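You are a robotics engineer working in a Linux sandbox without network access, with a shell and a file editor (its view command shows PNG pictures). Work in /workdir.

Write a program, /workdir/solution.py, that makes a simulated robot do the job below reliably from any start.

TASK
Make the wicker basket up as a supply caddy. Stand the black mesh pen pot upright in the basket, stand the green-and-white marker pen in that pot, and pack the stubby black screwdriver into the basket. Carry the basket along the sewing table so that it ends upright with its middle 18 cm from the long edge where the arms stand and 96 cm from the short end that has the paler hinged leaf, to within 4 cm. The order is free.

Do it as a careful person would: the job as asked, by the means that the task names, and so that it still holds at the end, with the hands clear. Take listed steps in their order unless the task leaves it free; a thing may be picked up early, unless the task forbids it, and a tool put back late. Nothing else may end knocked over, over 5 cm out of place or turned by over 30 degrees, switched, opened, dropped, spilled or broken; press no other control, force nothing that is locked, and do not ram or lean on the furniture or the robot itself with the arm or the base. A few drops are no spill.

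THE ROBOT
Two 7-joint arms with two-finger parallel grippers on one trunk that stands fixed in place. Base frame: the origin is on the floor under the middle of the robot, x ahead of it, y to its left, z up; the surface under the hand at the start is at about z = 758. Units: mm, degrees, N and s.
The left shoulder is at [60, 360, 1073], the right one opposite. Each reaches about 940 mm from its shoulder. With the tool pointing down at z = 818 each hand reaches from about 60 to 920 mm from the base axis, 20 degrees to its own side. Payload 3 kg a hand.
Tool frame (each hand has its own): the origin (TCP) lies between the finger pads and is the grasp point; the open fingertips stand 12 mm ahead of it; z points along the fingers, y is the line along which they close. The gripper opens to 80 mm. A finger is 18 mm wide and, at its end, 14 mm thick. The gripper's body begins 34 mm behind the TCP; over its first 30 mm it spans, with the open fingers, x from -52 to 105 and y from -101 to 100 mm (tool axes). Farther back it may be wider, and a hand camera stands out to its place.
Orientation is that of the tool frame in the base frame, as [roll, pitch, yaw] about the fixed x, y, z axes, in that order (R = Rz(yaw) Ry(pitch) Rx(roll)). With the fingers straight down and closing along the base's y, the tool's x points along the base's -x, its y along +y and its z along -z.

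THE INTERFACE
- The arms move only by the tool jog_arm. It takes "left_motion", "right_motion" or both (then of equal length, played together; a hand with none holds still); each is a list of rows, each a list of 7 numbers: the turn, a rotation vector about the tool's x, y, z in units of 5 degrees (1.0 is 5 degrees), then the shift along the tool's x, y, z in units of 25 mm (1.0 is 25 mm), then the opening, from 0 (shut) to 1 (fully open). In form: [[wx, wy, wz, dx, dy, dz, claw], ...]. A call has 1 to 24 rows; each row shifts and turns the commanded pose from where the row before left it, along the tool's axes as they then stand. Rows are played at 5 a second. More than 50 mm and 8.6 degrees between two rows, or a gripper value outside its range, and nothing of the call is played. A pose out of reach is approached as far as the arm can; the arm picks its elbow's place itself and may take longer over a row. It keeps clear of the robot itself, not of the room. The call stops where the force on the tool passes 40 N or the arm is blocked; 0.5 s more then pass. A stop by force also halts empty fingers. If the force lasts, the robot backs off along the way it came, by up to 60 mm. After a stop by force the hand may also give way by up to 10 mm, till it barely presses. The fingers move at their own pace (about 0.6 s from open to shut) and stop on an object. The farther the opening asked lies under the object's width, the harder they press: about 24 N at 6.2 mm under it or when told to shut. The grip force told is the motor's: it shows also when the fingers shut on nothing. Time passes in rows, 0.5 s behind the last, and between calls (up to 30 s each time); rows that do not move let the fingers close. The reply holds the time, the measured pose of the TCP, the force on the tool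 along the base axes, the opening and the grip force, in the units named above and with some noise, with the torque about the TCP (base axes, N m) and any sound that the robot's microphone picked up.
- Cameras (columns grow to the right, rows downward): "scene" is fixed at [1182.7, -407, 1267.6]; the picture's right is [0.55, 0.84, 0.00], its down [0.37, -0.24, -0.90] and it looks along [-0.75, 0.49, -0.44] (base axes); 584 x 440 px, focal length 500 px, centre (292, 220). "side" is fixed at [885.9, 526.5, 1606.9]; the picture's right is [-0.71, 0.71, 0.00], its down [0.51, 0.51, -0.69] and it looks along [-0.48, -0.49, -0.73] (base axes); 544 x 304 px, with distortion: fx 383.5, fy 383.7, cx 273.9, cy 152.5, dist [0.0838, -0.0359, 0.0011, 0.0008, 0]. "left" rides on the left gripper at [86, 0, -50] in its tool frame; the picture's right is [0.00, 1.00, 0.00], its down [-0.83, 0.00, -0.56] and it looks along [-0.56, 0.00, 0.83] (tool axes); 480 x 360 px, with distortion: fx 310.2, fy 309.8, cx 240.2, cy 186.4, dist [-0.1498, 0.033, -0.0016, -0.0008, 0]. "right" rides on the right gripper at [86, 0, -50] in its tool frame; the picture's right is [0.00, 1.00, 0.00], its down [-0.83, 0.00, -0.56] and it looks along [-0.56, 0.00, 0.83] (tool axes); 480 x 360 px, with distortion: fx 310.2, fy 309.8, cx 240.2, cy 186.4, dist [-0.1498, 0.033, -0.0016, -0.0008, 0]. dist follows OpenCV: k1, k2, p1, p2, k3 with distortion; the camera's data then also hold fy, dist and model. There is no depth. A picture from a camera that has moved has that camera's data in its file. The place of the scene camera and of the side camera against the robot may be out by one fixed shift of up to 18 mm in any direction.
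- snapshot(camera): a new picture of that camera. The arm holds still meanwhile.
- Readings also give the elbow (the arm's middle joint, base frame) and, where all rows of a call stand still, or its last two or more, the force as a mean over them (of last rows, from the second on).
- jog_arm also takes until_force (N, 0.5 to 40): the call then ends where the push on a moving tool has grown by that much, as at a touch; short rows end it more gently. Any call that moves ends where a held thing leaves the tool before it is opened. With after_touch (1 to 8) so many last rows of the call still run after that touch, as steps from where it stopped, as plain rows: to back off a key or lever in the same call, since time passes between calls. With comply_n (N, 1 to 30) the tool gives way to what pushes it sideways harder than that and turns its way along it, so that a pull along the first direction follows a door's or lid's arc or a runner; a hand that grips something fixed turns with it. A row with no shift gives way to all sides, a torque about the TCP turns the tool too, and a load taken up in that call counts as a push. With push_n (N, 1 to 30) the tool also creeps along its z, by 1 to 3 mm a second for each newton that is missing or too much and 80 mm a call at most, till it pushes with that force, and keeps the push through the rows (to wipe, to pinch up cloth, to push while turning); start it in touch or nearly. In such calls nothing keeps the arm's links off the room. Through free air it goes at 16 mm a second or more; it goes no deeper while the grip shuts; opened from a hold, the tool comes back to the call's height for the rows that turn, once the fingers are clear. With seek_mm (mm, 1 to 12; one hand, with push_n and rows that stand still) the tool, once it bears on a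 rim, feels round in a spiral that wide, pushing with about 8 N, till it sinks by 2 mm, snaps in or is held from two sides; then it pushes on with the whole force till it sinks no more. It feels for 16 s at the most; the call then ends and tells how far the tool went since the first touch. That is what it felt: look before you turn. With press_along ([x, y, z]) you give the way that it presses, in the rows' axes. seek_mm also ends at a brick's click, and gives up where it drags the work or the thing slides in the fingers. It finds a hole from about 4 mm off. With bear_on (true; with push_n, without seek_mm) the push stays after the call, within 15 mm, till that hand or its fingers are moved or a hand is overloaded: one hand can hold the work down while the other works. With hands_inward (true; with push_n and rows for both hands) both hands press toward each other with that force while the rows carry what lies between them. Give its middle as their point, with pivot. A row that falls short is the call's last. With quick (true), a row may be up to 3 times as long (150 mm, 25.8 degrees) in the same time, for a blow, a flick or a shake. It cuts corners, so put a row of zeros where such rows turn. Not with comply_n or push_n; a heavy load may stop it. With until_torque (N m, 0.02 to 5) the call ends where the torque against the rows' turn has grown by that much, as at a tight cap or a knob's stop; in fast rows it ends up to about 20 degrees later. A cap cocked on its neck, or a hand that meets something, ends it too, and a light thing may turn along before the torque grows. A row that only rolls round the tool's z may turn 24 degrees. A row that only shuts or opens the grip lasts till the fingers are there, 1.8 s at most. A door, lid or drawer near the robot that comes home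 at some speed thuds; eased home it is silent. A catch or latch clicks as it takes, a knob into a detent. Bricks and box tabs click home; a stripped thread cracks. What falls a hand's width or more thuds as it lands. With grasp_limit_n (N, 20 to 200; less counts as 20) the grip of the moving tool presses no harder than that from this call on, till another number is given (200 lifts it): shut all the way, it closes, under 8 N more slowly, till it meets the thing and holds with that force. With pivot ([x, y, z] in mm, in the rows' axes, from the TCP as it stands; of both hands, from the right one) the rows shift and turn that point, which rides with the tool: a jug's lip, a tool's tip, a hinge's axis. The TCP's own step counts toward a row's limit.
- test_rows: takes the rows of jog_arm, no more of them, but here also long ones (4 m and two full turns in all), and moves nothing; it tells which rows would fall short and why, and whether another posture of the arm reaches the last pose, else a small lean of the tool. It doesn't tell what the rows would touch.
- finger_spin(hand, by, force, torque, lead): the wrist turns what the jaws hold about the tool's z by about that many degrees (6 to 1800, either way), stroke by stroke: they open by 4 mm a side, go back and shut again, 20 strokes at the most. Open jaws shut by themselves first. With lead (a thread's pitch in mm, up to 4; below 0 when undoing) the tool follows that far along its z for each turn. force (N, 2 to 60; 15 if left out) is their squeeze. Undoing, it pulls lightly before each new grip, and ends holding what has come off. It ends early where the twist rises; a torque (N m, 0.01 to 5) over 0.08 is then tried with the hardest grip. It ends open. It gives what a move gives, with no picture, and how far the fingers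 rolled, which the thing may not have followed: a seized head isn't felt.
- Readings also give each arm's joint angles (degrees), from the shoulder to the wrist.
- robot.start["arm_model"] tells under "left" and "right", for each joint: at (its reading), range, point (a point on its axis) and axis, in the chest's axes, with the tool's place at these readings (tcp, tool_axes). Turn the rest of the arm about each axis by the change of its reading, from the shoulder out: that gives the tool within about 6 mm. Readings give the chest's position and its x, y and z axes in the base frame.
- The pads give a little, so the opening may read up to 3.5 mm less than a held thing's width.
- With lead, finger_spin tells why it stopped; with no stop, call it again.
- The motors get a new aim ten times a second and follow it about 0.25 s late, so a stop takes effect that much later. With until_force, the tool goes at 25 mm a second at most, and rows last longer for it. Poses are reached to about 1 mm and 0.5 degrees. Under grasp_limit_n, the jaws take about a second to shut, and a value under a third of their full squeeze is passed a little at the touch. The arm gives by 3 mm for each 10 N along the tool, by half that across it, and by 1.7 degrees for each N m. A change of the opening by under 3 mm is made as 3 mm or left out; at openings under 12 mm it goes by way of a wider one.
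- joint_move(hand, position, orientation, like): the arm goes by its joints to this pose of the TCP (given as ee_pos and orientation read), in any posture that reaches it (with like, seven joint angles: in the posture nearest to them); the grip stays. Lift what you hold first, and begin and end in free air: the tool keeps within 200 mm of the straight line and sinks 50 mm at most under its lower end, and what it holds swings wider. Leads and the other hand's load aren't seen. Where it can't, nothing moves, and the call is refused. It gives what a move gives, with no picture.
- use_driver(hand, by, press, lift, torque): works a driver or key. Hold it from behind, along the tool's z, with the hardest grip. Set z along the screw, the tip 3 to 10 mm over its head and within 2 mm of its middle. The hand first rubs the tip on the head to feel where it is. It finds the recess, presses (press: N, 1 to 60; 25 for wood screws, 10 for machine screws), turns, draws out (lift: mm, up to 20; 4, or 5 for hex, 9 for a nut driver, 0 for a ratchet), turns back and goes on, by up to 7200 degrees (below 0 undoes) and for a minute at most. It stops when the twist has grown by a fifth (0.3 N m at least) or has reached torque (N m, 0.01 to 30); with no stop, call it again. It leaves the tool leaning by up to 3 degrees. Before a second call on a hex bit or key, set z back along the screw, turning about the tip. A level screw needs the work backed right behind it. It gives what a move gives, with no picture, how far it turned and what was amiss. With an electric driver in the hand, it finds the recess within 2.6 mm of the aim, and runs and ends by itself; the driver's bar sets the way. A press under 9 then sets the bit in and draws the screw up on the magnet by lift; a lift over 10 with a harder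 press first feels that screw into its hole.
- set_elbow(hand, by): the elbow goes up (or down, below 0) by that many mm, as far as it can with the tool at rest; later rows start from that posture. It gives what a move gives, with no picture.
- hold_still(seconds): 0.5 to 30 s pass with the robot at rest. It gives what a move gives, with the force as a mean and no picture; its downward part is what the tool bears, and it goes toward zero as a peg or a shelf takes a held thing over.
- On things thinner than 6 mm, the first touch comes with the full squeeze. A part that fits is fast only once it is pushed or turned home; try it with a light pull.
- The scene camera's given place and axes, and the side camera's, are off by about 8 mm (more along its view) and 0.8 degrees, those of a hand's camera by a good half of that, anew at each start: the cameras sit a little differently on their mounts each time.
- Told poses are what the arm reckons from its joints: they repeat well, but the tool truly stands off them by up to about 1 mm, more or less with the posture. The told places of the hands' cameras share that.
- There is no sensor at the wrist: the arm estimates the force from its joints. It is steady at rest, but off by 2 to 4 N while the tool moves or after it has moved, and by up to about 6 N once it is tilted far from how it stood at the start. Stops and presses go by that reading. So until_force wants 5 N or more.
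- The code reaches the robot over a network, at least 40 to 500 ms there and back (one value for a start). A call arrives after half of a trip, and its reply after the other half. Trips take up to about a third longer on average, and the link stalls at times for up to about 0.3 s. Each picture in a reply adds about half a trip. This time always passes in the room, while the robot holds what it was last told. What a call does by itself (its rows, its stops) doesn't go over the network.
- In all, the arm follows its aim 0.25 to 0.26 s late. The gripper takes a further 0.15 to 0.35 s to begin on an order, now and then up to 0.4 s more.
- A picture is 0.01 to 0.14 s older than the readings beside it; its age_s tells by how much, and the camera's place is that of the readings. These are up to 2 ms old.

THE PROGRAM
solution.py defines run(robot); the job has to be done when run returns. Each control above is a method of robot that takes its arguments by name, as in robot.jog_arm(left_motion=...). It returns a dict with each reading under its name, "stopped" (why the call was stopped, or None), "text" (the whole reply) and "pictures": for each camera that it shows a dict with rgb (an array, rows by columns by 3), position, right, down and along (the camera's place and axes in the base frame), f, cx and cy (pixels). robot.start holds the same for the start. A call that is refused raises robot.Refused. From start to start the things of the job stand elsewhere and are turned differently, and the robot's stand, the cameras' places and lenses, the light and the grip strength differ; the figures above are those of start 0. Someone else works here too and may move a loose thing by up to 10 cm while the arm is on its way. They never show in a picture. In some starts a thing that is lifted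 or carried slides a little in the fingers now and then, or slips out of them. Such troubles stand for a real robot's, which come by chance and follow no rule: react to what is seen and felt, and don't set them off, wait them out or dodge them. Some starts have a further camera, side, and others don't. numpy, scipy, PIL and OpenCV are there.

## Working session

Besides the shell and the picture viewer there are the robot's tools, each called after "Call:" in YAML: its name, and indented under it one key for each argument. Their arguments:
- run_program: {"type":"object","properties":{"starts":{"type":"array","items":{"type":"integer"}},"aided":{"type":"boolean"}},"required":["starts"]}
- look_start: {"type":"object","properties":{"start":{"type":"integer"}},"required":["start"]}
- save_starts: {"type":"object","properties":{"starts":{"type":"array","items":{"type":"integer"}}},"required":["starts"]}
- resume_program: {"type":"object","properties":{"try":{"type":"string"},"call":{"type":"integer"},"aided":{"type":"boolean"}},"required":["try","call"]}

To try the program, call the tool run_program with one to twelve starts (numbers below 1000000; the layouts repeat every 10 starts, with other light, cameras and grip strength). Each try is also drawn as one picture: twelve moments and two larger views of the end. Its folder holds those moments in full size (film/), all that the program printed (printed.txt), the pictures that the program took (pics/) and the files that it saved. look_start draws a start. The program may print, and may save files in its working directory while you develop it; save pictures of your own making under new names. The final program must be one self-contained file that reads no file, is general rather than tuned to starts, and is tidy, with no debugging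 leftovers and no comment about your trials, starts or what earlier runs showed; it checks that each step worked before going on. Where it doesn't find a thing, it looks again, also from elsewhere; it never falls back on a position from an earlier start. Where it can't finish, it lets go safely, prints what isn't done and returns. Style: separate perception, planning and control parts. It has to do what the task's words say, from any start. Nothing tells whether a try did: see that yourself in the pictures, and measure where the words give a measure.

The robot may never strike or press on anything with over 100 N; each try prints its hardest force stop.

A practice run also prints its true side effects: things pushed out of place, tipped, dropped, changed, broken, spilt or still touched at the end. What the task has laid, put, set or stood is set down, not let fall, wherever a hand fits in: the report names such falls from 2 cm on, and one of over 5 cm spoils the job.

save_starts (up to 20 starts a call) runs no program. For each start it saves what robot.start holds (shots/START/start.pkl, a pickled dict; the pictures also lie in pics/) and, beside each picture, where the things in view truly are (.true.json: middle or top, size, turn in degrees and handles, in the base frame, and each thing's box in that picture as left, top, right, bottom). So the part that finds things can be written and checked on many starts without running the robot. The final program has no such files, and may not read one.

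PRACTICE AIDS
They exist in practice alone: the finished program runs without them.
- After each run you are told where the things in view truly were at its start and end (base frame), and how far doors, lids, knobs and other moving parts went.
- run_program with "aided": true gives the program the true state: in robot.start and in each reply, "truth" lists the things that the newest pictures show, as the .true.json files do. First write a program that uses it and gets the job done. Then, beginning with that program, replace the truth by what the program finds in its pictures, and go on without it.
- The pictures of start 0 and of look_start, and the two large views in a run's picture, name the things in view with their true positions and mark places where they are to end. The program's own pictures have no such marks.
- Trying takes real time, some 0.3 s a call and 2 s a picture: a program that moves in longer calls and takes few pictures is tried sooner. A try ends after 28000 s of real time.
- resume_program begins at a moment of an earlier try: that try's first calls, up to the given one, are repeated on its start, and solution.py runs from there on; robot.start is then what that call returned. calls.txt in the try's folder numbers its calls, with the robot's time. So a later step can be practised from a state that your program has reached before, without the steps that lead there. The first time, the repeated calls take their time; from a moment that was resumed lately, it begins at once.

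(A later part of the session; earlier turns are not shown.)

```bash
cd /workdir; cat dev/src/20_planning.py dev/src/30_control.py
```

```text
# ======================================================================================
# Planning: many hand poses are tried against a model of the scene and ranked by the room they leave
# ======================================================================================

ROOM_NEEDED, ROOM_AMPLE = 5.0, 22.0
GROUND_CREDIT = 20.0           # heights are known far better than places, so a hand may pass nearer the table
OPENING = {DRIVER: 64.0, POT: 40.0, LYING_POT: FULL_OPENING, MARKER: 48.0, BASKET: 44.0}       # on the way to a thing
RELEASE = {DRIVER: 52.0, POT: 28.0, LYING_POT: FULL_OPENING, MARKER: 40.0, BASKET: 40.0}
GRIP_AT = {DRIVER: 3.0, POT: 80.0, LYING_POT: 71.0, MARKER: 47.0}      # along the thing's axis
RIM_GRIP_Z, RIM_GRIP_AT = TABLE_Z + 82.0, np.array([154.5, 104.5])
WALL_FLARE = 8.0
RESTING_HEIGHT = {**LYING_HEIGHT, POT: 0.0}
DRIVER_OFF_MIDDLE = 26.0       # as far along the basket as a hand fits in; the pot takes the other half
HEADINGS = np.arange(-60.0, 480.0, 15.0)


@dataclass(frozen=True, eq=False)
class Scene:
    table: Table
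    things: dict

    def plus(self, *things):
        return replace(self, things={**self.things, **{thing.kind: thing for thing in things}})

    def minus(self, *kinds):
        return replace(self, things={kind: thing for kind, thing in self.things.items() if kind not in kinds})

    def contents(self):
        """The things that are in the basket."""
        basket = self.things[BASKET]
        return [thing for kind, thing in self.things.items() if kind != BASKET and basket.covers(thing.origin)]

    def loose(self):
        """The small things that are outside the basket."""
        return [thing for kind, thing in self.things.items() if kind != BASKET and thing not in self.contents()]

    def with_basket_at(self, basket):
        """The scene after the basket has gone there with all that is in it."""
        before, after = (np.r_[place.origin, heading_of(place.axis), 0, 0] for place in (self.things[BASKET], basket))
        return self.plus(basket, *(thing.seen_from(before).carried_to(after) for thing in self.contents()))

    def distance(self, points):
        return np.min([self.table.machine_distance(points)] + [thing.distance(points) for thing in self.things.values()], axis=0)

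    def room_for_hand(self, poses, opening, touched=None):
        """Least distance of the hand from everything; its fingers may be at the touched thing."""
        spheres = np.vstack([HAND_BODY, finger_spheres(opening)])
        centres = placed_spheres(spheres, poses)
        gaps = np.minimum(self.minus(touched).distance(centres),
                          centres[..., 2] - support_height(centres, self.things[BASKET]) + GROUND_CREDIT)
        if touched in self.things:
            body = slice(len(HAND_BODY))
            gaps[..., body] = np.minimum(gaps[..., body], self.things[touched].distance(centres[..., body, :]) + 8)
        return (gaps - spheres[:, 3]).min(axis=-1)

    def room_for_load(self, poses, load):
        spheres = load.spheres()
        return (self.distance(placed_spheres(spheres, poses)) - spheres[:, 3]).min(axis=-1)


@dataclass(frozen=True, eq=False)
class Option:
    """A pose for a hand, and the way along which it leaves that pose."""
    hand: str
    pose: np.ndarray
    merit: float
    way_out: np.ndarray

    def backed_off(self, distance):
        return shifted(self.pose, self.way_out * distance)


def reach_margin(hand, poses):
    """Roughly how far the arm is from its full stretch (mm) or its wrist from its stop (degrees)."""
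    pointing = tool_axes(poses)[..., 2]
    flange = poses[..., :3] - WRIST_BEHIND * pointing - SHOULDER[hand]
    sideways = flange - (flange * pointing).sum(axis=-1, keepdims=True) * pointing
    stretch = length(flange - WRIST_OFFSET * normalised(sideways))
    twist = np.abs(poses[..., 3] - heading_of(flange) - (180 - 45 * SIDE[hand]))
    return np.min([ARM_STRETCH - stretch, stretch - ARM_FOLDED, WRIST_TWIST - twist], axis=0)


def ease(hand, poses):
    """Zero for a posture well within the arm's range, and the lower the nearer it is to a limit."""
    return 0.25 * np.minimum(reach_margin(hand, poses) - 45, 0)


def ranked(hand, poses, room, liking, ways_out=UP):
    """The poses that have room and are in reach, the best first."""
    merit = np.minimum(room, ROOM_AMPLE) + ease(hand, poses) + liking
    usable = (room > ROOM_NEEDED) & (reach_margin(hand, poses) > 0)
    ways_out = np.broadcast_to(ways_out, (len(poses), 3))
    return [Option(hand, poses[i], merit[i], ways_out[i]) for i in np.argsort(-merit) if usable[i]]


def best_first(options):
    return sorted(options, key=lambda option: -option.merit)


def arm_gap(hand, poses, other_spheres):
    """Distance of the hand and its wrist, at each pose, from the other arm."""
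    points = placed_spheres(grid([0], [0], [-50, -130, -WRIST_BEHIND]), poses)
    return (length(points[..., None, :] - other_spheres[:, :3]) - other_spheres[:, 3]).min(axis=(-1, -2)) - 110


def posed(points, headings, pitches, rolls=0.0):
    poses = np.zeros((len(headings), 6))
    poses[:, :3], poses[:, 3], poses[:, 4], poses[:, 5] = points, headings, pitches, rolls
    return poses


def level_pitch(load):
    """The pitch of the hand at which a held pot is upright, or another held thing level."""
    slope = np.degrees(np.arctan2(load.axis[2], load.axis[0]))
    return wrapped(slope + 90) if load.kind == POT else wrapped(slope - 40, 180) + 40


def holding(load, points, headings, tilts=0.0):
    """Poses that bring the origin of what the hand holds to the points, so much tilted from its rest."""
    poses = posed(points, headings, level_pitch(load) + tilts)
    return shifted(poses, -tool_axes(poses) @ load.origin)


def plan_look(scene, hand, point, distance, near_heading, along=None):
    """Poses from which the hand's camera has the point in the clear part of its picture:
    from above, or at a slant along a heading."""
    headings, pitches = (grid(HEADINGS, CAMERA_TILT + np.arange(-32, 9, 8)) if along is None
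                         else grid(along + np.arange(-180, 721, 180), [-8, 0])).T
    poses = posed(point, headings, pitches)
    sight = np.radians(CAMERA_TILT - 6)
    poses = shifted(poses, -tool_axes(poses) @ (CAMERA_AT + distance * np.array([-np.sin(sight), 0, np.cos(sight)])))
    liking = -0.5 * np.abs(pitches - CAMERA_TILT + 6) - 0.04 * np.abs(headings - near_heading)
    return ranked(hand, poses, scene.room_for_hand(poses, FULL_OPENING) - 25, liking)


def plan_watch(scene, hand):
    """Poses on the hand's own side from which its camera sees into the basket, past the other hand."""
    bearings, elevations, pitches = grid(np.arange(60, 131, 10) * SIDE[hand], [42, 48], [-20, -10, 0]).T
    slant = unit(bearings) * np.cos(np.radians(elevations))[:, None] + UP * np.sin(np.radians(elevations))[:, None]
    poses = posed(scene.things[BASKET].origin + UP * 80 + 460 * slant, bearings % 360, pitches)
    poses = shifted(poses, -tool_axes(poses) @ CAMERA_AT)
    liking = -0.1 * np.abs(np.abs(bearings) - 100) - 0.3 * np.abs(pitches + 90 - CAMERA_TILT - elevations - 5)
    return ranked(hand, poses, scene.room_for_hand(poses, FULL_OPENING) - 25, liking)


def grasp_candidates(thing, basket):
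    """Poses at which the fingers would hold the thing well, and how much each is liked."""
    point = thing.origin + thing.axis * GRIP_AT[thing.grip]
    if thing.grip == POT:
        headings, sides, pitches = grid(HEADINGS, [-90, 90], [-15, 0, 15]).T
        poses = posed(point + unit(headings + sides) * (POT_RADIUS - POT_WALL / 2), headings, pitches)
        return poses, -0.2 * np.abs(pitches) - 0.02 * np.abs(headings - 180)
    if thing.grip == LYING_POT:
        headings, rises = grid(heading_of(thing.axis) + [0, 360], [14, 22]).T
        return posed(point + np.outer(rises, UP), headings, 0.0), -rises
    pitches = {DRIVER: [-15, 0, 10, 20], MARKER: [0, 15, 25, 32, 37]}[thing.kind]
    headings, pitches = grid(heading_of(thing.axis) + np.arange(-180, 721, 180), pitches).T
    if thing.kind == MARKER:
        poses, liking = posed(thing.origin - unit(headings) * GRIP_AT[MARKER], headings, pitches), 0.6 * pitches
    else:
        poses, liking = posed(point, headings, pitches), np.zeros(len(headings))
    finger_drop = 12 * np.cos(np.radians(pitches)) + 9 * np.abs(np.sin(np.radians(pitches)))
    poses[:, 2] = np.maximum(poses[:, 2], support_height(thing.origin, basket) + finger_drop + 2.5)
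    return poses, liking


def plan_grasp(scene, kind):
    """Ways to take the thing; one for the screwdriver also has to fit into the basket."""
    thing = scene.things[kind]
    poses, liking = grasp_candidates(thing, scene.things[BASKET])
    room = np.min([scene.room_for_hand(shifted(poses, UP * height), OPENING[thing.grip], touched=kind)
                   for height in (0, 40, 80)], axis=0)
    options = [option for hand in HANDS
               for option in ranked(hand, poses, room, liking - 0.02 * length(thing.origin - SHOULDER[hand]))]
    if kind == DRIVER:
        places = [plan_packing(scene.minus(kind), option.hand, thing.seen_from(option.pose)) for option in options]
        options = [replace(option, merit=option.merit + place[0].merit) for option, place in zip(options, places) if place]
    return best_first(options)


def plan_correction(scene, kind, option):
    """The same grasp on the thing as it lies now, or None if that takes more than a small step."""
    thing = scene.things[kind]
    poses, _ = grasp_candidates(thing, scene.things[BASKET])
    pose = poses[length(poses - option.pose).argmin()]
    small = length(pose[:3] - option.pose[:3]) < 25 and length(pose[3:] - option.pose[3:]) < 15
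    return replace(option, pose=pose) if small and scene.room_for_hand(pose, OPENING[thing.grip], touched=kind) > 1 else None


def plan_packing(scene, hand, load):
    """Ways to set the screwdriver or the pot on the basket's floor."""
    basket = scene.things[BASKET]
    if load.kind == DRIVER:
        along, across, headings = grid([-DRIVER_OFF_MIDDLE, 0, DRIVER_OFF_MIDDLE], np.arange(-40, 41, 8),
                                       heading_of(basket.axis) + np.arange(-90, 631, 180)).T
        liking = 1.5 * np.abs(along)
    else:
        along, across, headings = grid(np.arange(-80, 81, 8), [-32, -16, 0, 16, 32], HEADINGS[::2]).T
        liking = -0.35 * np.hypot(along, across) - 0.02 * np.abs(headings - 180)
    points = (basket.origin + np.outer(along, basket.axis) + np.outer(across, np.cross(UP, basket.axis))
              + UP * (BASKET_FLOOR + RESTING_HEIGHT[load.kind]))
    poses = holding(load, points, headings)
    room = np.minimum(scene.room_for_hand(poses, RELEASE[load.kind]), scene.room_for_load(poses, load))
    return ranked(hand, poses, room, liking - 0.02 * length(points - SHOULDER[hand]))


def plan_standing(scene, hand, load):
    """Ways to lower the marker into the pot, so that it comes to lean where no hand will have to be."""
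    floor = scene.things[POT].origin + UP * POT_FLOOR
    depth, play = POT_HEIGHT - POT_FLOOR, POT_RADIUS - POT_WALL - CAP_RADIUS
    headings, leans = grid(HEADINGS, [8, 12, 16, 20]).T
    sway = depth / 2 * np.tan(np.radians(leans))
    feet = floor + unit(headings) * sway[:, None]
    rising = normalised(UP * depth - 2 * unit(headings) * sway[:, None])
    poses = holding(load, feet + rising * MARKER_HALF, headings, leans - 90)
    room = np.minimum(scene.room_for_hand(poses, RELEASE[MARKER], touched=POT), play - sway + 3)

    def room_to_carry(heading):
        leaning = normalised(UP * depth - unit(heading) * (play + 12))
        later = scene.plus(Thing(MARKER, floor + unit(heading) * 12 + leaning * MARKER_HALF, leaning))
        carries = plan_carry(later, later.things[BASKET])
        return carries[0].merit if carries else -40.0

    prospects = {heading: room_to_carry(heading) for heading in set(headings % 360)}
    return ranked(hand, poses, room, [0.5 * prospects[heading % 360] for heading in headings], rising)


def plan_putting_down(scene, hand, load, near):
    """Ways to set a held thing on a free part of the table, where a hand can take it again with ease."""
    from_edge, from_end, headings = grid([100, 140, 180], np.arange(150, TABLE_LENGTH - 150, 50), HEADINGS[::2]).T
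    points = scene.table.place(from_edge, from_end) + UP * RESTING_HEIGHT[load.kind]
    poses = holding(load, points, headings, -10.0 if load.grip == LYING_POT else 0.0)      # keeps the wrist off the table
    room = np.minimum(scene.room_for_hand(poses, FULL_OPENING), scene.room_for_load(poses, load))
    room[scene.things[BASKET].covers(points)] = 0
    crowding = np.minimum(scene.distance(points + UP * 40) - 160, 0)
    return ranked(hand, poses, room, 0.5 * crowding - 0.03 * length(points - near) - 0.05 * np.abs(headings - 180))


def moved_with(poses, before, after):
    """Where tool poses go that ride with the basket from one place to another."""
    turn = wrapped(heading_of(after.axis) - heading_of(before.axis))
    poses = np.array(poses, float)
    poses[..., :3] = after.origin + (poses[..., :3] - before.origin) @ Rotation.from_euler("z", turn, degrees=True).as_matrix().T
    poses[..., 3] += turn
    return poses


def carry_routes(poses, before, after):
    """Waypoints in step for the two hands, so that they keep their distance while the basket turns."""
    turn = wrapped(heading_of(after.axis) - heading_of(before.axis))
    count = int(max(length(after.origin - before.origin) / 8, abs(turn) / 1.5, 1)) + 1
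    shares = (1 - np.cos(np.linspace(0, np.pi, count + 1)[1:])) / 2
    places = [replace(before, origin=before.origin + (after.origin - before.origin) * share,
                      axis=unit(heading_of(before.axis) + turn * share)) for share in shares]
    return {hand: [moved_with(pose, before, place) for place in places] for hand, pose in poses.items()}


@dataclass(frozen=True, eq=False)
class Carry:
    """Where each hand takes the basket's rim, and where the basket goes."""
    grips: dict
    target: Thing
    merit: float


def plan_carry(scene, target):
    """Ways to carry the basket there, with the hands on opposite points of its rim."""
    if any(target.covers(thing.spheres()[:, :3], 10).any() for thing in scene.loose()):
        return []
    basket = scene.things[BASKET]
    arrived = scene.with_basket_at(target)
    frame = np.stack([basket.axis, np.cross(UP, basket.axis)])
    holds = ([((RIM_GRIP_AT[0], offset), 0, offset) for offset in (0, -25, 25, -50, 50)]
             + [((offset, RIM_GRIP_AT[1]), 90, 40 + abs(offset) / 4) for offset in (-70, 70, -95, 95)])
    carries = []
    for place, facing, awkward in holds:
        offset, outward = np.array(place) @ frame, heading_of(basket.axis) + facing
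        way = 1 if unit(outward)[1] > 0 else -1
        grips = {}
        for hand in HANDS:
            end = way * SIDE[hand]
            turns, laps = grid([-90, 90], [-360, 0, 360, 720]).T
            poses = posed(at_height(basket.origin + end * offset, RIM_GRIP_Z), outward + 90 - 90 * end + turns + laps,
                          0.0, np.sign(turns) * WALL_FLARE)
            later = moved_with(poses, basket, target)
            fitting = (reach_margin(hand, poses) > 0) & (reach_margin(hand, later) > 0)
            poses, later = poses[fitting], later[fitting]
            if len(poses):
                room = np.minimum(scene.room_for_hand(poses, OPENING[BASKET], touched=BASKET),
                                  arrived.room_for_hand(later, OPENING[BASKET], touched=BASKET))
                grips[hand] = ranked(hand, poses, room, ease(hand, later) - 0.01 * np.abs(poses[:, 3] - 180))
        if all(grips.get(hand) for hand in HANDS):
            best = {hand: grips[hand][0] for hand in HANDS}
            carries.append(Carry(best, target, min(option.merit for option in best.values()) - 0.1 * abs(awkward)))
    return best_first(carries)


def plan_making_room(scene, kind):
    """The shortest carry of the basket after which a hand fits at the thing, or None."""
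    basket = scene.things[BASKET]
    spheres = np.vstack([thing.spheres() for thing in scene.loose()])

    def gap(origin):
        return (box_distance(replace(basket, origin=origin).level_coordinates(spheres[:, :3]), BASKET_RIM) - spheres[:, 3]).min()

    shifts = at_height(grid(np.arange(-60, 61, 30), np.arange(-180, 181, 30)), 0.0)
    best = None
    for shift in shifts[np.argsort(length(shifts))][1:]:
        target = replace(basket, origin=basket.origin + shift)
        depth = np.abs(np.stack([target.axis, np.cross(UP, target.axis)]) @ scene.table.inward) @ BASKET_FOOT
        on_table = depth < scene.table.coordinates(target.origin)[0] < MACHINE_FROM - 100 - depth
        passes = min(gap(basket.origin + shift * part) for part in (0.25, 0.5, 0.75)) > min(gap(basket.origin), 15) - 2
        if not (on_table and passes and gap(target.origin) > 25):
            continue
        arrived = scene.with_basket_at(target)
        grasps = plan_grasp(arrived, kind)
        carries = plan_carry(scene, target) if grasps else []
        if carries:
            room = arrived.room_for_hand(grasps[0].pose, OPENING[kind] + 30, touched=kind)
            merit = grasps[0].merit + min(room, ROOM_AMPLE) + carries[0].merit - 0.1 * length(shift)
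            best = max(best or (merit, target), (merit, target), key=lambda entry: entry[0])


def plan_goal(scene, view):
    """The basket at its goal: square to the table, and a little aside where that keeps it off other things."""
    basket, table = scene.things[BASKET], scene.table
    heading = heading_of(basket.axis) - wrapped(heading_of(basket.axis) - heading_of(table.inward), 90)
    shifts = grid(*[np.arange(-16, 17, 4)] * 2)
    shifts = shifts[length(shifts) <= 17]
    middles = table.place(*(shifts + GOAL).T)
    around = grid(np.arange(-180, 181, 4), np.arange(-130, 131, 4))
    weights = ramp(box_distance(around, BASKET_FOOT), 22, 2)
    points = middles[:, None] + around @ np.stack([unit(heading), unit(heading + 90)])
    clutter = ramp(clutter_at(view, points), 0.5, 0.9) * (table.coordinates(points)[0] > 10)
    return Thing(BASKET, middles[(clutter @ weights + 0.6 * length(shifts)).argmin()], unit(heading))


def interpolated(start, waypoints, step, turn):
    """Poses from the start through the waypoints, at most so far (mm) and so much turned (degrees) apart."""
    poses = [np.asarray(start, float)]
    for waypoint in waypoints:
        change = waypoint - poses[-1]
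        count = int(np.ceil(max(length(change[:3]) / step, length(change[3:]) / turn, 1e-6)))
        poses.extend(np.linspace(poses[-1], waypoint, count + 1)[1:])
    return np.array(poses)


def plan_routes(scene, hand, start, end, load):
    """Lists of waypoints between two poses in free air, the lowest and most direct first."""
    def room(poses):
        gaps = scene.room_for_hand(poses, OPENING[load.grip] if load else FULL_OPENING)
        return np.minimum(gaps, scene.room_for_load(poses, load)) if load else gaps

    wanted = min(ROOM_AMPLE, room(np.array([start, end])).min() - 2)
    twist = abs(end[3] - start[3])
    routes = []
    for z in np.arange(min(start[2], end[2]), TABLE_Z + 380, 30):
        first, last = (np.r_[pose[:2], max(pose[2], z), pose[3:]] for pose in (start, end))
        middle = (first + last) / 2
        middle[:2] += (SHOULDER[hand][:2] + [430, -100 * SIDE[hand]] - middle[:2]) * min(twist / 300, 0.6)
        middle[4:] *= 0.3
        for detour, waypoints in ((0, [first, last, end]), (40, [first, middle, last, end])):
            poses = interpolated(start, waypoints, 20, 10)
            strain = max(15 - reach_margin(hand, poses).min(), 0)
            routes.append((z + detour + 4 * strain + 100 * max(wanted - room(poses).min(), 0), waypoints))
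    return [waypoints for _, waypoints in sorted(routes + [(np.inf, [end])], key=lambda route: route[0])]
# ======================================================================================
# Control: poses become rows for the arms; the replies are checked
# ======================================================================================

TRAVEL_STEP, LOADED_STEP, FEELING_STEP, TOUCHING_STEP = 36.0, 24.0, 5.0, 2.5     # mm a row
TURN_STEP, MOST_ROWS = 7.0, 24
TOUCH_FORCE = 6.0
HELD_WIDTH = {DRIVER: (24.0, 42.0), POT: (1.2, 10.0), LYING_POT: (60.0, 79.5), MARKER: (12.0, 23.0), BASKET: (3.0, 22.0)}


def rows_through(poses, opening):
    """The rows of jog_arm that lead through the poses."""
    axes = tool_axes(poses)
    turns = Rotation.from_matrix(np.swapaxes(axes[:-1], 1, 2) @ axes[1:]).as_rotvec(degrees=True)
    shifts = np.einsum("nij,ni->nj", axes[:-1], np.diff(poses[:, :3], axis=0))
    return np.c_[turns / 5, shifts / 25, np.full(len(turns), opening / FULL_OPENING)].tolist()


class Rig:
    """The two arms with their grippers and cameras."""

    def __init__(self, robot):
        self.robot = robot
        self.readings = dict(robot.start)
        self.asked = {hand: FULL_OPENING for hand in HANDS}
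        self.loads = {}        # hand -> what it holds, in its tool frame
        self.tints = {hand: wood_tint(robot.start["pictures"][hand]["rgb"]) for hand in HANDS}
        self.camera_shifts = {hand: [] for hand in HANDS}      # as found in each of its first pictures

    def pose(self, hand):
        """The measured pose; the last joint tells how many times the heading has gone round."""
        position = np.array(self.readings[f"{hand}_ee_pos"], float)
        roll, pitch, yaw = self.readings[f"{hand}_orientation"]
        about = heading_of(position - SHOULDER[hand]) + 180 + SIDE[hand] * self.readings[f"{hand}_joint angles"][6]
        return np.r_[position, about + wrapped(yaw - about), -pitch, wrapped(roll - 180)]

    def opening(self, hand):
        return self.readings[f"{hand}_opening"]

    def has_lost_load(self, hand):
        return self.opening(hand) < HELD_WIDTH[self.loads[hand].grip][0]

    def spheres(self, hand):
        """Rows of centre and radius for the hand's body and its forearm, in the base frame."""
        pose = self.pose(hand)
        wrist = pose[:3] - WRIST_BEHIND * tool_axes(pose)[:, 2]
        forearm = np.linspace(wrist, self.readings[f"{hand}_elbow"], 7)
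        return np.vstack([np.c_[placed_spheres(HAND_BODY, pose), HAND_BODY[:, 3]], np.c_[forearm, np.full(len(forearm), 70.0)]])

    def view(self, hand, fresh=True):
        """A picture from the hand's camera, with the camera's place corrected and the robot masked out."""
        if fresh:
            self.readings.update(self.robot.snapshot(camera=hand))
        picture, pose, opening = self.readings["pictures"][hand], self.pose(hand), self.opening(hand)
        shifts = self.camera_shifts[hand]
        if len(shifts) < 5 and hand not in self.loads:
            shifts.append(find_camera_shift(View(picture, self.tints[hand]), pose, opening))
        fingers = finger_spheres(opening)
        own = np.c_[placed_spheres(fingers, pose), fingers[:, 3] + 2.5]
        return View(picture, self.tints[hand], tool_axes(pose) @ np.median(shifts, axis=0),
                    np.vstack([own, self.spheres(OTHER[hand]) + [0, 0, 0, 8]]))

    def reaches(self, hand, waypoints):
        """Whether the robot itself expects the hand to get through the waypoints."""
        poses = interpolated(self.pose(hand), waypoints, 150, 40)
        picks = np.unique(np.linspace(0, len(poses) - 1, MOST_ROWS + 1).round().astype(int))
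        try:
            verdict = self.robot.test_rows(**{f"{hand}_motion": rows_through(poses[picks], self.asked[hand])})
        except self.robot.Refused:
            return False
        return not any("fall short" in key for key in verdict)

    def play(self, rows, **options):
        """Play each hand's rows together; returns why they were stopped, or None."""
        count = max(len(sequence) for sequence in rows.values())
        padded = {hand: sequence + [[0.0] * 6 + sequence[-1][6:]] * (count - len(sequence)) for hand, sequence in rows.items()}
        for first in range(0, count, MOST_ROWS):
            try:
                reply = self.robot.jog_arm(**{f"{hand}_motion": sequence[first:first + MOST_ROWS]
                                              for hand, sequence in padded.items()}, **options)
            except self.robot.Refused as refusal:
                raise Setback(f"a move was refused: {refusal}") from refusal
            self.readings.update(reply)
            if reply["stopped"]:
                return reply["stopped"]
        return None

    def follow(self, routes, step, **options):
        """Move the hands through their waypoints; returns why they were stopped, or None."""
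        stopped = self.play({hand: rows_through(interpolated(self.pose(hand), waypoints, step, TURN_STEP), self.asked[hand])
                             for hand, waypoints in routes.items()}, **options)
        for hand, load in self.loads.items():
            if self.has_lost_load(hand):
                raise Setback(f"the {load.kind} has left the {hand} hand")
        return stopped

    def move(self, routes, step=None, **options):
        """Move through free air, and make sure that the hands have arrived."""
        step = step or (LOADED_STEP if any(hand in self.loads for hand in routes) else TRAVEL_STEP)
        stopped = self.follow(routes, step, **options)
        if stopped:
            raise Setback(f"a move was stopped: {stopped}")
        for hand, waypoints in routes.items():
            miss = self.pose(hand) - waypoints[-1]
            if length(miss[:3]) > 10 or length(miss[3:]) > 5:
                raise Setback(f"the {hand} hand fell short of its aim")

    def creep(self, routes):
        """Move slowly near things, and give up at any touch."""
        self.move(routes, FEELING_STEP, until_force=TOUCH_FORCE + 2)

    def feel(self, routes):
        """Move gently until something is touched; returns whether it was."""
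        return self.follow(routes, TOUCHING_STEP, until_force=TOUCH_FORCE) is not None

    def set_opening(self, hands, opening):
        for hand in hands:
            self.asked[hand] = opening
            self.loads.pop(hand, None)
        self.play({hand: [[0.0] * 6 + [opening / FULL_OPENING]] for hand in hands})

    def grip(self, hands, thing):
        """Shut the fingers on the thing and make sure that they hold something of its width."""
        self.set_opening(hands, 0.0)
        narrowest, widest = HELD_WIDTH[thing.grip]
        for hand in hands:
            if not narrowest <= self.opening(hand) <= widest:
                raise Setback(f"the {hand} hand has missed the {thing.kind}")
        self.loads.update({hand: thing.seen_from(self.pose(hand)) for hand in hands})
```

```bash
cd /workdir; cat dev/src/40_task.py
```

```text
# ======================================================================================
# The job: looking, and the steps that put perception, planning and control together
# ======================================================================================

SURVEY_SPOTS = [((560, 560), (560, -400)), ((540, 250), (540, -680)), ((480, 760), (560, -120))]   # left and right camera
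SURVEY_Z, SURVEY_PITCH = 1250.0, 25.0
RESTING = {hand: np.array([400.0, 560.0 * SIDE[hand], 1100.0, 180.0, 0.0, 0.0]) for hand in HANDS}
HOVERS = {DRIVER: (125.0, 50.0), MARKER: (125.0, 50.0), POT: (110.0, 50.0), BASKET: (150.0, 55.0)}
LOOK_DISTANCE = {BASKET: 420.0, POT: 330.0, DRIVER: 300.0, MARKER: 300.0}
NEARBY = 130.0                 # a thing is first looked for this far round its last place
SAME_PLACE = 20.0
EARLY_TOUCH = {DRIVER: 30.0, POT: 15.0, MARKER: 17.0}      # a load may hang this much lower than it was taken
CARRY_LIFT = 38.0
CLEAR_Z, LOADED_CLEAR_Z = TABLE_Z + 135.0, TABLE_Z + 235.0     # a hand this high is above everything
MOST_TRIES, MOST_STEPS = 7, 30     # for one thing, and in all
STEPS = {DRIVER: "pack the screwdriver into the basket", POT: "stand the pen pot in the basket",
         MARKER: "stand the marker in the pot", BASKET: "carry the basket to its place"}


class Job:
    def __init__(self, robot):
        self.rig = Rig(robot)
        self.scene = None
        self.doubts = set()    # things that may no longer be where the scene has them
        self.tries = Counter()

    # ---- Getting about ----

    def travel(self, hand, pose, onward=()):
        """Take the hand to the pose if it can get there and through the onward poses; returns whether it went."""
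        start = self.rig.pose(hand)
        for route in plan_routes(self.scene, hand, start, pose, self.rig.loads.get(hand))[:3]:
            if arm_gap(hand, interpolated(start, [*route, *onward], 40, 20), self.rig.spheres(OTHER[hand])).min() < 30:
                self.rest(OTHER[hand])
            if self.rig.reaches(hand, [*route, *onward]):
                if hand not in self.rig.loads:
                    self.rig.asked[hand] = FULL_OPENING
                self.rig.move({hand: route})
                return True
        return False

    def rest(self, hand):
        """Take the hand out of the way, to its own side."""
        start = self.rig.pose(hand)
        if length(start - RESTING[hand]) > 10:
            routes = plan_routes(self.scene, hand, start, RESTING[hand], self.rig.loads.get(hand))
            self.rig.move({hand: routes[0]})

    def try_to_approach(self, options, distance):
        """Go to that distance from the best option that is within reach, and return it, or None."""
        for option in options[:12]:
            if self.travel(option.hand, option.backed_off(distance), [option.pose] if distance else []):
                return option
        return None

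    def approach(self, options, distance):
        option = self.try_to_approach(options, distance)
        if not option:
            raise Setback("no pose that has room is within reach")
        return option

    def free_hands(self):
        return [hand for hand in HANDS if hand not in self.rig.loads]

    # ---- Looking ----

    def look_at(self, point, distance, along=None):
        """A view of the point by a free hand, or None if no hand gets there."""
        options = [replace(option, merit=option.merit - 0.02 * length(option.pose[:3] - self.rig.pose(hand)[:3]))
                   for hand in self.free_hands()
                   for option in plan_look(self.scene, hand, point, distance, self.rig.pose(hand)[3], along)]
        option = self.try_to_approach(best_first(options), 0)
        return option and self.rig.view(option.hand)

    def surveys(self):
        """Views of the whole table from high up, a few at a time."""
        for spots in SURVEY_SPOTS:
            routes = {}
            for hand in self.free_hands():
                pose = np.r_[spots[HANDS.index(hand)], SURVEY_Z, 180.0, SURVEY_PITCH, 0.0]
                start = self.rig.pose(hand)
                routes[hand] = [shifted(start, UP * max(1060 - start[2], 0)), shifted(pose, -tool_axes(pose) @ CAMERA_AT)]
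            self.rig.follow(routes, TRAVEL_STEP)
            yield [self.rig.view(hand) for hand in routes]

    def get_bearings(self):
        """Find the table and the basket, and note where the small things seem to be."""
        views = [self.rig.view(hand, fresh=False) for hand in HANDS]
        for more in self.surveys():
            views += more
            table = find_table(views[2:])
            basket = table and max((find_basket(view, table.spots(20), ALL_ROUND) for view in views), key=sureness)
            if basket and sureness(basket) > 0:
                break
        else:
            raise Setback("the table's corner or the basket is nowhere to be seen")
        self.scene = Scene(table, {BASKET: basket})
        self.doubts = {BASKET}
        for kind in (POT, DRIVER, MARKER):
            thing = max((find_thing(view, kind, table.spots(7), self.scene.things) for view in views), key=sureness)
            if sureness(thing) > 0:
                self.scene = self.scene.plus(thing)
            else:
                self.doubts.add(kind)

    def sight(self, view, kind, around=None):
        """Look for the thing in the view, near its last place; if it is there, put it into the scene."""
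        if around is None and kind not in self.scene.things:
            return False
        known = self.scene.things.get(kind)
        thing = find_near(view, kind, known.origin if around is None else around, NEARBY, self.scene.table, self.scene.things)
        as_expected = known and displacement(known, thing) < SAME_PLACE / 2 and known.axis @ thing.axis > 0.95
        if sureness(thing) <= (LIKELY if as_expected else 0):
            return False
        self.scene = self.scene.with_basket_at(thing) if kind == BASKET else self.scene.plus(thing)
        return True

    def locate(self, kind):
        """Find the thing close up: where it was, else anywhere on the table. Returns the view that shows it, or None."""
        def hints():
            basket = self.scene.things[BASKET]
            if kind in self.scene.things:
                yield self.scene.things[kind].origin, LOOK_DISTANCE[kind]
                yield self.scene.things[kind].origin, LOOK_DISTANCE[kind] + 100
            for views in self.surveys():
                guesses = [find_thing(view, kind, self.scene.table.spots(7), self.scene.things) for view in views]
                yield from ((guess.origin, LOOK_DISTANCE[kind]) for guess in sorted(guesses, key=sureness, reverse=True)
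                            if sureness(guess) > LIKELY)
            for along, across in ((0, 0), (0, 1), (0, -1), (1, 0), (-1, 0)):
                yield basket.origin + BASKET_RIM * [along, across] @ [basket.axis, np.cross(UP, basket.axis)], LOOK_DISTANCE[kind]

        for point, distance in hints():
            view = self.look_at(at_height(point, TABLE_Z), distance)
            guess = view and kind == POT and find_near(view, kind, point, NEARBY, self.scene.table, self.scene.things)
            if guess and not guess.upright and sureness(guess) > LIKELY:       # from above, its two ends look alike
                point = guess.origin + guess.axis * POT_HEIGHT / 2
                view = self.look_at(point, distance - 80, along=heading_of(guess.axis))
            if view and self.sight(view, kind, point):
                return view
        return None

    def review(self):
        """Find again whatever may have moved; a small thing that is not found is left out of the scene."""
        view = None
        for kind in (BASKET, POT, DRIVER, MARKER):
            if kind in self.doubts and not (view and self.sight(view, kind)):
                view = self.locate(kind)
                if not view and kind == BASKET:
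                    raise Setback("the basket is nowhere to be seen")
                if not view:
                    self.scene = self.scene.minus(kind)
            self.doubts.discard(kind)

    def watch(self, hand):
        """Have the hand stand by with the basket in its camera's sight."""
        options = plan_watch(self.scene, hand)
        if not any(length(option.pose - self.rig.pose(hand)) < 40 for option in options[:12]):
            self.approach(options, 0)

    def undisturbed(self, hand, kinds):
        """Whether the other hand's camera shows the things, and a marker in this hand, as they were noted.
        What has moved is noted anew."""
        view, before, load = self.rig.view(OTHER[hand]), self.scene, self.rig.loads[hand]
        for kind in kinds:
            if self.sight(view, kind) and displacement(before.things[kind], self.scene.things[kind]) > SAME_PLACE:
                return False
            self.scene = before
        if load.kind == MARKER:
            seated = find_held_marker(view, self.rig.pose(hand), load)
            if seated.score > SURE["held marker"] and seated.axis @ load.axis < np.cos(np.radians(6)):
                self.rig.loads[hand] = seated
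                return False
        return True

    # ---- Steps ----

    def pick_up(self, kind):
        """Take the thing, following it with the hand's camera on the way down. Returns the hand."""
        self.doubts.add(kind)
        high, low = HOVERS[kind]
        options = plan_grasp(self.scene, kind)
        self.watch(OTHER[options[0].hand])
        option = self.approach(options, high)
        hand = option.hand
        self.rig.set_opening([hand], OPENING[self.scene.things[kind].grip])
        for distance, next_distance in ((high, low), (low, 0.0)):
            if not self.sight(self.rig.view(hand), kind):
                raise Setback(f"the {kind} is not where it was")
            option = plan_correction(self.scene, kind, option)
            if not option:
                self.doubts.discard(kind)
                raise Setback(f"the {kind} has been moved")
            self.rig.creep({hand: [option.backed_off(distance), option.backed_off(next_distance)]})
        self.rig.grip([hand], self.scene.things[kind])
        self.scene = self.scene.minus(kind)
        width = self.rig.opening(hand)
        self.rig.creep({hand: [option.backed_off(25)]})
        if abs(self.rig.opening(hand) - width) > 2.5:
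            self.set_down(option)
            raise Setback(f"the {kind} did not sit firmly in the fingers")
        self.rig.move({hand: [option.backed_off(high)]})
        return hand

    def set_down(self, option):
        """Lower the load the last of its way, till it rests; then let go and back off."""
        hand, load = option.hand, self.rig.loads[option.hand]
        self.rig.creep({hand: [option.backed_off(EARLY_TOUCH[load.kind] + 5)]})
        self.rig.feel({hand: [option.backed_off(-12)]})
        pose = self.rig.pose(hand)
        if (pose[:3] - option.pose[:3]) @ option.way_out > EARLY_TOUCH[load.kind]:
            raise Setback(f"the {load.kind} has met something on its way down")
        self.scene = self.scene.plus(load.carried_to(option.pose))
        self.rig.set_opening([hand], RELEASE[load.grip])
        free = shifted(pose, -tool_axes(pose)[:, 2] * (35 if load.grip == LYING_POT else 0))
        self.rig.creep({hand: [free, shifted(free, UP * 45)]})
        self.rig.move({hand: [shifted(free, UP * 125)]})

    def put_down(self, hand):
        """Set the hand's load on a free part of the table."""
        options = plan_putting_down(self.scene, hand, self.rig.loads[hand], self.rig.pose(hand)[:3])
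        self.set_down(self.approach(options, 60))

    def put_in(self, hand, plan, watched):
        """Bring the load to where the plan has it, while the other hand watches that the place stays put."""
        self.doubts.update(watched)
        self.watch(OTHER[hand])
        for _ in range(4):
            option = self.approach(plan(self.scene, hand, self.rig.loads[hand]), 125)
            if self.undisturbed(hand, watched):
                self.rig.creep({hand: [option.backed_off(95)]})
                if self.undisturbed(hand, watched):
                    return self.set_down(option)
                self.rig.move({hand: [option.backed_off(125)]})
        raise Setback("things do not keep still")

    def carry(self, target):
        """Take the basket by its rim with both hands and set it down at the target."""
        self.doubts.update([BASKET], (thing.kind for thing in self.scene.contents()))
        carries = plan_carry(self.scene, target)
        if not carries:
            raise Setback("something is in the way of the basket or of the hands at its rim")
        grips, planned_for = carries[0].grips, self.scene.things[BASKET]
        high, low = HOVERS[BASKET]
        for hand in HANDS:
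            self.approach([grips[hand]], high)
        self.rig.set_opening(HANDS, OPENING[BASKET])
        for next_height in (low, 0.0):
            if not rim_in_place([self.rig.view(hand) for hand in HANDS], planned_for):
                raise Setback("the basket is not where it was")
            self.rig.creep({hand: [grips[hand].backed_off(next_height)] for hand in HANDS})
        self.rig.grip(HANDS, planned_for)
        self.rig.move({hand: [shifted(self.rig.pose(hand), UP * CARRY_LIFT)] for hand in HANDS}, 6)
        self.rig.move(carry_routes({hand: self.rig.pose(hand) for hand in HANDS}, planned_for, target))
        self.lower_basket()

    def lower_basket(self):
        """Lower each end of the basket that is held till it stands, let go and back off."""
        def down(hands):
            return {hand: [np.r_[at_height(self.rig.pose(hand), RIM_GRIP_Z - 8), self.rig.pose(hand)[3:]]] for hand in hands}

        holders = list(self.rig.loads)
        self.note_place(holders[0])
        self.rig.feel(down(holders))
        for hand in holders:
            if self.rig.pose(hand)[2] > RIM_GRIP_Z + 4:
                self.rig.feel(down([hand]))
        self.rig.set_opening(holders, RELEASE[BASKET])
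        self.rig.creep({hand: [shifted(self.rig.pose(hand), UP * 45)] for hand in holders})
        self.rig.move({hand: [shifted(self.rig.pose(hand), UP * 100)] for hand in holders})

    def note_place(self, hand):
        """Put the hand's load into the scene, on the table right under where it is held."""
        thing = self.rig.loads[hand].carried_to(self.rig.pose(hand))
        thing = replace(thing, origin=at_height(thing.origin, TABLE_Z))
        if thing.kind == BASKET:
            self.scene = self.scene.with_basket_at(replace(thing, axis=unit(heading_of(thing.axis))))
        else:
            self.scene = self.scene.plus(thing)

    def deliver(self):
        """Carry the basket to its goal, after a look at what lies there."""
        view = self.look_at(self.scene.table.place(GOAL[0] + 40, GOAL[1] + 60), 440)
        if not view:
            raise Setback("no camera gets a view of the basket's place")
        self.carry(plan_goal(self.scene, view))

    def make_room(self, kind):
        """Move the pot or the basket out of the way of a hand that is to take the thing."""
        packed = [thing.kind for thing in self.scene.contents()]
        if kind != POT and kind in packed and POT in packed and plan_grasp(self.scene, POT):
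            return self.put_down(self.pick_up(POT))
        target = kind not in packed and plan_making_room(self.scene, kind)
        if not target:
            raise Setback(f"no hand fits at the {kind}")
        self.carry(target)

    def let_go(self):
        """Set down whatever is still held, and lift the hands off the work."""
        for hand in list(self.rig.loads):
            if self.rig.has_lost_load(hand):
                self.note_place(hand)
                del self.rig.loads[hand]
        if any(load.kind == BASKET for load in self.rig.loads.values()):
            self.lower_basket()
        for hand in HANDS:
            if hand not in self.rig.loads and self.rig.asked[hand] == 0:
                self.rig.set_opening([hand], OPENING[BASKET])
            pose = self.rig.pose(hand)
            clear = LOADED_CLEAR_Z if hand in self.rig.loads else CLEAR_Z
            if pose[2] < clear - 10:
                self.rig.follow({hand: [shifted(pose, UP * (clear - pose[2]))]}, 12)
        for hand in list(self.rig.loads):
            self.put_down(hand)

    def withdraw(self):
        """Leave the work with empty hands; a load that found no better place is lowered where it is."""
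        for hand in list(self.rig.loads):
            pose = self.rig.pose(hand)
            with suppress(Setback):
                self.rig.feel({hand: [shifted(pose, UP * (TABLE_Z + 10 - pose[2]))]})
            self.rig.set_opening([hand], FULL_OPENING)
        for hand in HANDS if self.scene else ():
            with suppress(Setback):
                self.rest(hand)

    # ---- The whole ----

    def undone(self):
        """What is still to be done, by the scene as it was last seen, in the order of doing it."""
        if not self.scene:
            return list(STEPS)
        packed = {thing.kind: thing for thing in self.scene.contents()}
        pot, marker = packed.get(POT), packed.get(MARKER)
        off_goal = length(np.array(self.scene.table.coordinates(self.scene.things[BASKET].origin)) - GOAL)
        done = {DRIVER: DRIVER in packed, POT: pot and pot.upright,
                MARKER: pot and marker and marker.upright, BASKET: off_goal < GOAL_SLACK}
        return [kind for kind in STEPS if kind in self.doubts or not done[kind]]

    def next_thing(self):
        """The thing to deal with next, or None if all is done or given up."""
        undone = self.undone()
        worth_trying = [kind for kind in undone if self.tries[kind] < MOST_TRIES and not (kind == MARKER and POT in undone)]
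        return next(iter(worth_trying), None)

    def do_next_step(self):
        """Do the first thing that is still to be done; returns False if there is none."""
        self.let_go()
        if not self.scene:
            self.get_bearings()
        self.review()
        kind = self.next_thing()
        if not kind:
            return False
        self.tries[kind] += 1
        if kind == BASKET:
            self.deliver()
        elif kind not in self.scene.things and not self.locate(kind):
            self.tries[kind] = MOST_TRIES
            raise Setback(f"the {kind} is nowhere to be seen")
        elif not plan_grasp(self.scene, kind):
            self.make_room(kind)
        elif self.scene.things[kind].grip == LYING_POT:
            self.put_down(self.pick_up(kind))
        elif kind == MARKER:
            self.put_in(self.pick_up(kind), plan_standing, [BASKET, POT])
        else:
            self.put_in(self.pick_up(kind), plan_packing, [BASKET])
        return True


def run(robot):
    job = Job(robot)
    for _ in range(MOST_STEPS):
        try:
            if not job.do_next_step():
                break
        except Setback as setback:
            print(f"Setback: {setback}.")
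    job.withdraw()
    for kind in job.undone():
        print(f"Not done: {STEPS[kind]}.")
    if not job.undone():
        print("Done: the caddy is made up and stands at its place.")
```

```bash
cd /workdir; sed -n 88,115p dev/src/10_perception.py; ls runs | tail -30; cat dev/lg.sh dev/dg.sh; cat dev/harness.py dev/chaos.py
```

```text
def mean_in_sight(values, needed):
    """Mean over the last axis, marked down where less than the needed share is in sight."""
    return np.nansum(values, axis=-1) / np.maximum(np.isfinite(values).sum(axis=-1), needed * values.shape[-1])


def best_fit(score, seeds, steps, keep=5):
    """The parameters with the highest score, and that score, climbing from the best seeds."""
    if not len(seeds):
        return np.zeros(len(steps)), 0.0
    values = np.concatenate([score(seeds[i:i + 2000]) for i in range(0, len(seeds), 2000)])
    moves = grid(*[[0, -1, 1]] * len(steps)) * steps
    fits = []
    for parameters in seeds[np.argsort(-values)[:keep]]:
        for scale in (1.0, 0.5, 0.25, 0.125):
            for _ in range(8):
                trials = parameters + moves * scale
                values = score(trials)
                parameters = trials[values.argmax()]
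                if values.argmax() == 0:
                    break
        fits.append((parameters, float(values.max())))
    return max(fits, key=lambda fit: fit[1])


def find_camera_shift(view, pose, opening):
    """How far a hand camera sits from its told place, in the tool frame, going by where the white
    fingers are in its picture."""
    starts, ends = FINGER_EDGES[:, 0], FINGER_EDGES[:, 1]
011_start11
011_start12
011_start13
011_start14
011_start15
011_start16
011_start17
011_start18
011_start19
012_start16
013_start16
014_start16
015_start16
016_start16
017_start20
017_start21
017_start22
017_start23
017_start24
017_start25
017_start26
017_start27
017_start28
017_start29
018_start31
018_start32
018_start35
018_start36
018_start37
018_start39
#!/bin/bash
# lg.sh RUN FROM TO [abbr regex for truth]: full log between calls
awk -v a=$2 -v b=$3 '$1+0>=a && $1+0<=b' /workdir/runs/$1/log.txt | grep -v find_camera_shift | sed "s/; the commanded pose.*//; s/the force on the tool changed by as much as was asked/touch/; s/stopped in //; s/find_thing //; s/np.float64//g; s/array//g; s/'//g; s/  */ /g" | python3 -c "
import sys,re
k='${4:-xxx}'; last=None
for l in sys.stdin:
    if ' true [' in l:
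        m=' '.join(re.findall(r'\((?:%s), [^)]*\)'%k,l))
        if m and m!=last: print('      ',m)
        last=m
    else: print(l.rstrip()[:${W:-200}])
"
#!/bin/bash
# digest of a run's log
for r in "$@"; do echo "=== $r"; awk '$1>3 || /find_table/' /workdir/runs/$r/log.txt | grep -v '   true' | grep -v find_camera_shift | awk '!/ jog / || /STOP/' | sed 's/; the commanded pose.*//; s/the force on the tool changed by as much as was asked/touch/; s/stopped in //; s/find_thing //; s/np.float64//g; s/array//g; s/  */ /g' | cut -c1-${W:-190}; done
# ---------------- development harness (not part of the final program) ----------------
import pickle as _pickle, time as _time, traceback as _tb, builtins as _b, sys as _sys
np.set_printoptions(precision=1, suppress=True, linewidth=200)
_log = open('log.txt', 'w')
_S = {'truth': {}, 'n': 0, 't': 0.0, 'view': 0}
_NAMES = {BASKET: 'finished-work basket', POT: 'pen pot', MARKER: 'marker pen', DRIVER: 'stubby screwdriver'}
def _L(*a):
    _log.write(('%3d %5.1f ' % (_S['n'], _S['t'])) + ' '.join(map(str, a)) + '\n'); _log.flush()
def print(*a):
    _L('PRINT', *a); _b.print('[%d]' % _S['n'], *a)
def _take(r):
    t = r.get('truth')
    if t:
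        for x in (t['things'] if isinstance(t, dict) else t): _S['truth'][x['name']] = x
    _S['t'] = r.get('time', _S['t'])
def _true(kind):
    t = _S['truth'].get(_NAMES[kind])
    return t and (np.array(t['handles'][0] if kind == DRIVER else t['centre']), t['yaw'], t['tilt'])
def _desc(th):
    o = th.origin + (th.axis * 49 if th.kind == POT else 0)
    s = '%s score %.2f at %s hd %.0f el %.0f' % (th.kind, th.score, o, heading_of(th.axis), np.degrees(np.arcsin(np.clip(th.axis[2], -1, 1))))
    t = _true(th.kind)
    if t: s += ' ERR %s %.0f (tilt %s)' % ((o - t[0])[:2 if th.kind == BASKET else 3], 0 if th.kind == POT else wrapped(heading_of(th.axis) - t[1], 180), t[2])
    return s
class _Robot:
    def __init__(s, r): s._r = r; s.start = r.start; s.Refused = r.Refused; _take(r.start)
    def __getattr__(s, name):
        def call(**kw):
            _S['n'] += 1
            r = getattr(s._r, name)(**kw); _take(r)
            if name == 'test_rows':
                if r['text'] != 'every row is in reach': _L('test', r['text'][:200])
            elif name == 'jog_arm':
                for h in HANDS:
                    if h + '_motion' in kw:
                        _L(' jog', h, len(kw[h + '_motion']), 'uf' if 'until_force' in kw else '', r[h + '_ee_pos'], r[h + '_orientation'], 'F', r[h + '_contact_force'], 'o', r[h + '_opening'], 'q7', r[h + '_joint angles'][6], ('STOP ' + r['stopped']) if r['stopped'] else '')
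                if _S['truth']: _L('   true', [(k[:3], *map(str, _true(k))) for k in _NAMES if _true(k)])
                for k in r:
                    if 'sound' in k or 'hear' in k: _L('SOUND', k, r[k])
            return r
        return call
def _wrap(name, show):
    f = globals()[name]
    def g(*a, **k):
        t = _time.process_time(); r = f(*a, **k); _L(name, show(r, *a), '%.1fs' % (_time.process_time() - t)); return r
    globals()[name] = g
_wrap('find_thing', lambda r, v, *a: 'v%d ' % v._id + _desc(r))
_wrap('find_table', lambda r, *a: r and (r.corner, heading_of(r.inward), 'goal', r.place(*GOAL), _S['truth'].get('table front', {}).get('top')))
_wrap('find_held_marker', lambda r, v, pose, e: 'v%d slope %.0f (%.0f) o %s (%s) ' % (v._id, level_pitch(r), level_pitch(e), r.origin, e.origin) + _desc(r.carried_to(pose)))
_wrap('rim_in_place', lambda r, *a: r)
_wrap('plan_goal', lambda r, sc, *a: (r.origin, heading_of(r.axis), np.array(sc.table.coordinates(r.origin))))
_wrap('find_camera_shift', lambda r, *a: r)
_view = Rig.view
def _view2(s, hand, fresh=True):
    v = _view(s, hand, fresh); _S['view'] += 1; v._id = _S['view']
    p = dict(s.readings['pictures'][hand]); p['rgb'] = cv2.imencode('.png', p['rgb'])[1]
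    with open('views.pkl', 'ab') as f:
        _pickle.dump(dict(id=v._id, call=_S['n'], hand=hand, picture=p, tint=s.tints[hand], shift=np.median(s.camera_shifts[hand], axis=0), truth=dict(_S['truth']), caller=_sys._getframe(1).f_code.co_name,
                          readings={k: x for k, x in s.readings.items() if k.startswith(HANDS)}, loads={h: (l.kind, l.origin, l.axis) for h, l in s.loads.items()}), f)
    return v
Rig.view = _view2
for _m in ('pick_up', 'set_down', 'put_in', 'carry', 'locate', 'make_room', 'put_down', 'rest', 'watch', 'look_at', 'review'):
    def _mk(name, f):
        def g(s, *a, **k):
            _L('>>', name, *[x if isinstance(x, (str, np.ndarray)) else x.pose if isinstance(x, Option) else x.origin if isinstance(x, Thing) else '' for x in a]); return f(s, *a, **k)
        return g
    if hasattr(Job, _m): setattr(Job, _m, _mk(_m, getattr(Job, _m)))
_run = run
def run(robot):
    try: _run(_Robot(robot))
    except Exception:
        _L(_tb.format_exc()); raise
# ---------------- development only: drop things on purpose to practise the recovery ----------------
import random as _random
_CH = {}
_play = Rig.play
def _play2(s, rows, **o):
    if not _CH:
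        rnd = _CH['rnd'] = _random.Random(str(s.robot.start['left_ee_pos']) + str(s.robot.start['pictures']['left']['position']))
        _CH['plan'] = rnd.choice(CHAOS)
        _CH['left'] = list(_CH['plan']); _CH['count'] = {}
    rnd = _CH['rnd']; callers = [_sys._getframe(i).f_code.co_name for i in range(1, 8)]
    for hand in list(rows):
        load = s.loads.get(hand)
        if not load or load.kind not in _CH['left'] or s.asked[hand] != 0: continue
        n = len(rows[hand]); k = None
        if load.kind == BASKET and 'carry' in callers and 'deliver' in callers and n > 8 and 'until_force' not in o:
            k = rnd.randrange(0, n - 2); hand = rnd.choice(HANDS)
        elif load.kind != BASKET and 'travel' in callers and 'put_in' in callers and 'rest' not in callers and n > 4:
            k = max(n - 2 - rnd.randrange(0, 9), 0)
        if k is None: continue
        _CH['left'].remove(load.kind)
        cut = {h: [list(r) for r in rows[h][:k + 2]] + [[0.0] * 7] * 4 for h in rows}
        cut[hand] = [list(r) for r in cut[hand]]
        for r in cut[hand][k:k + 3]: r[6] = min((s.opening(hand) + 14) / 80, 1)
        print('CHAOS drop', load.kind, hand, 'row', k, 'of', n)
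        _play(s, cut); _play(s, {hand: [[0.0] * 7]})
        return 'the held thing left the tool'
    return _play(s, rows, **o)
Rig.play = _play2
```

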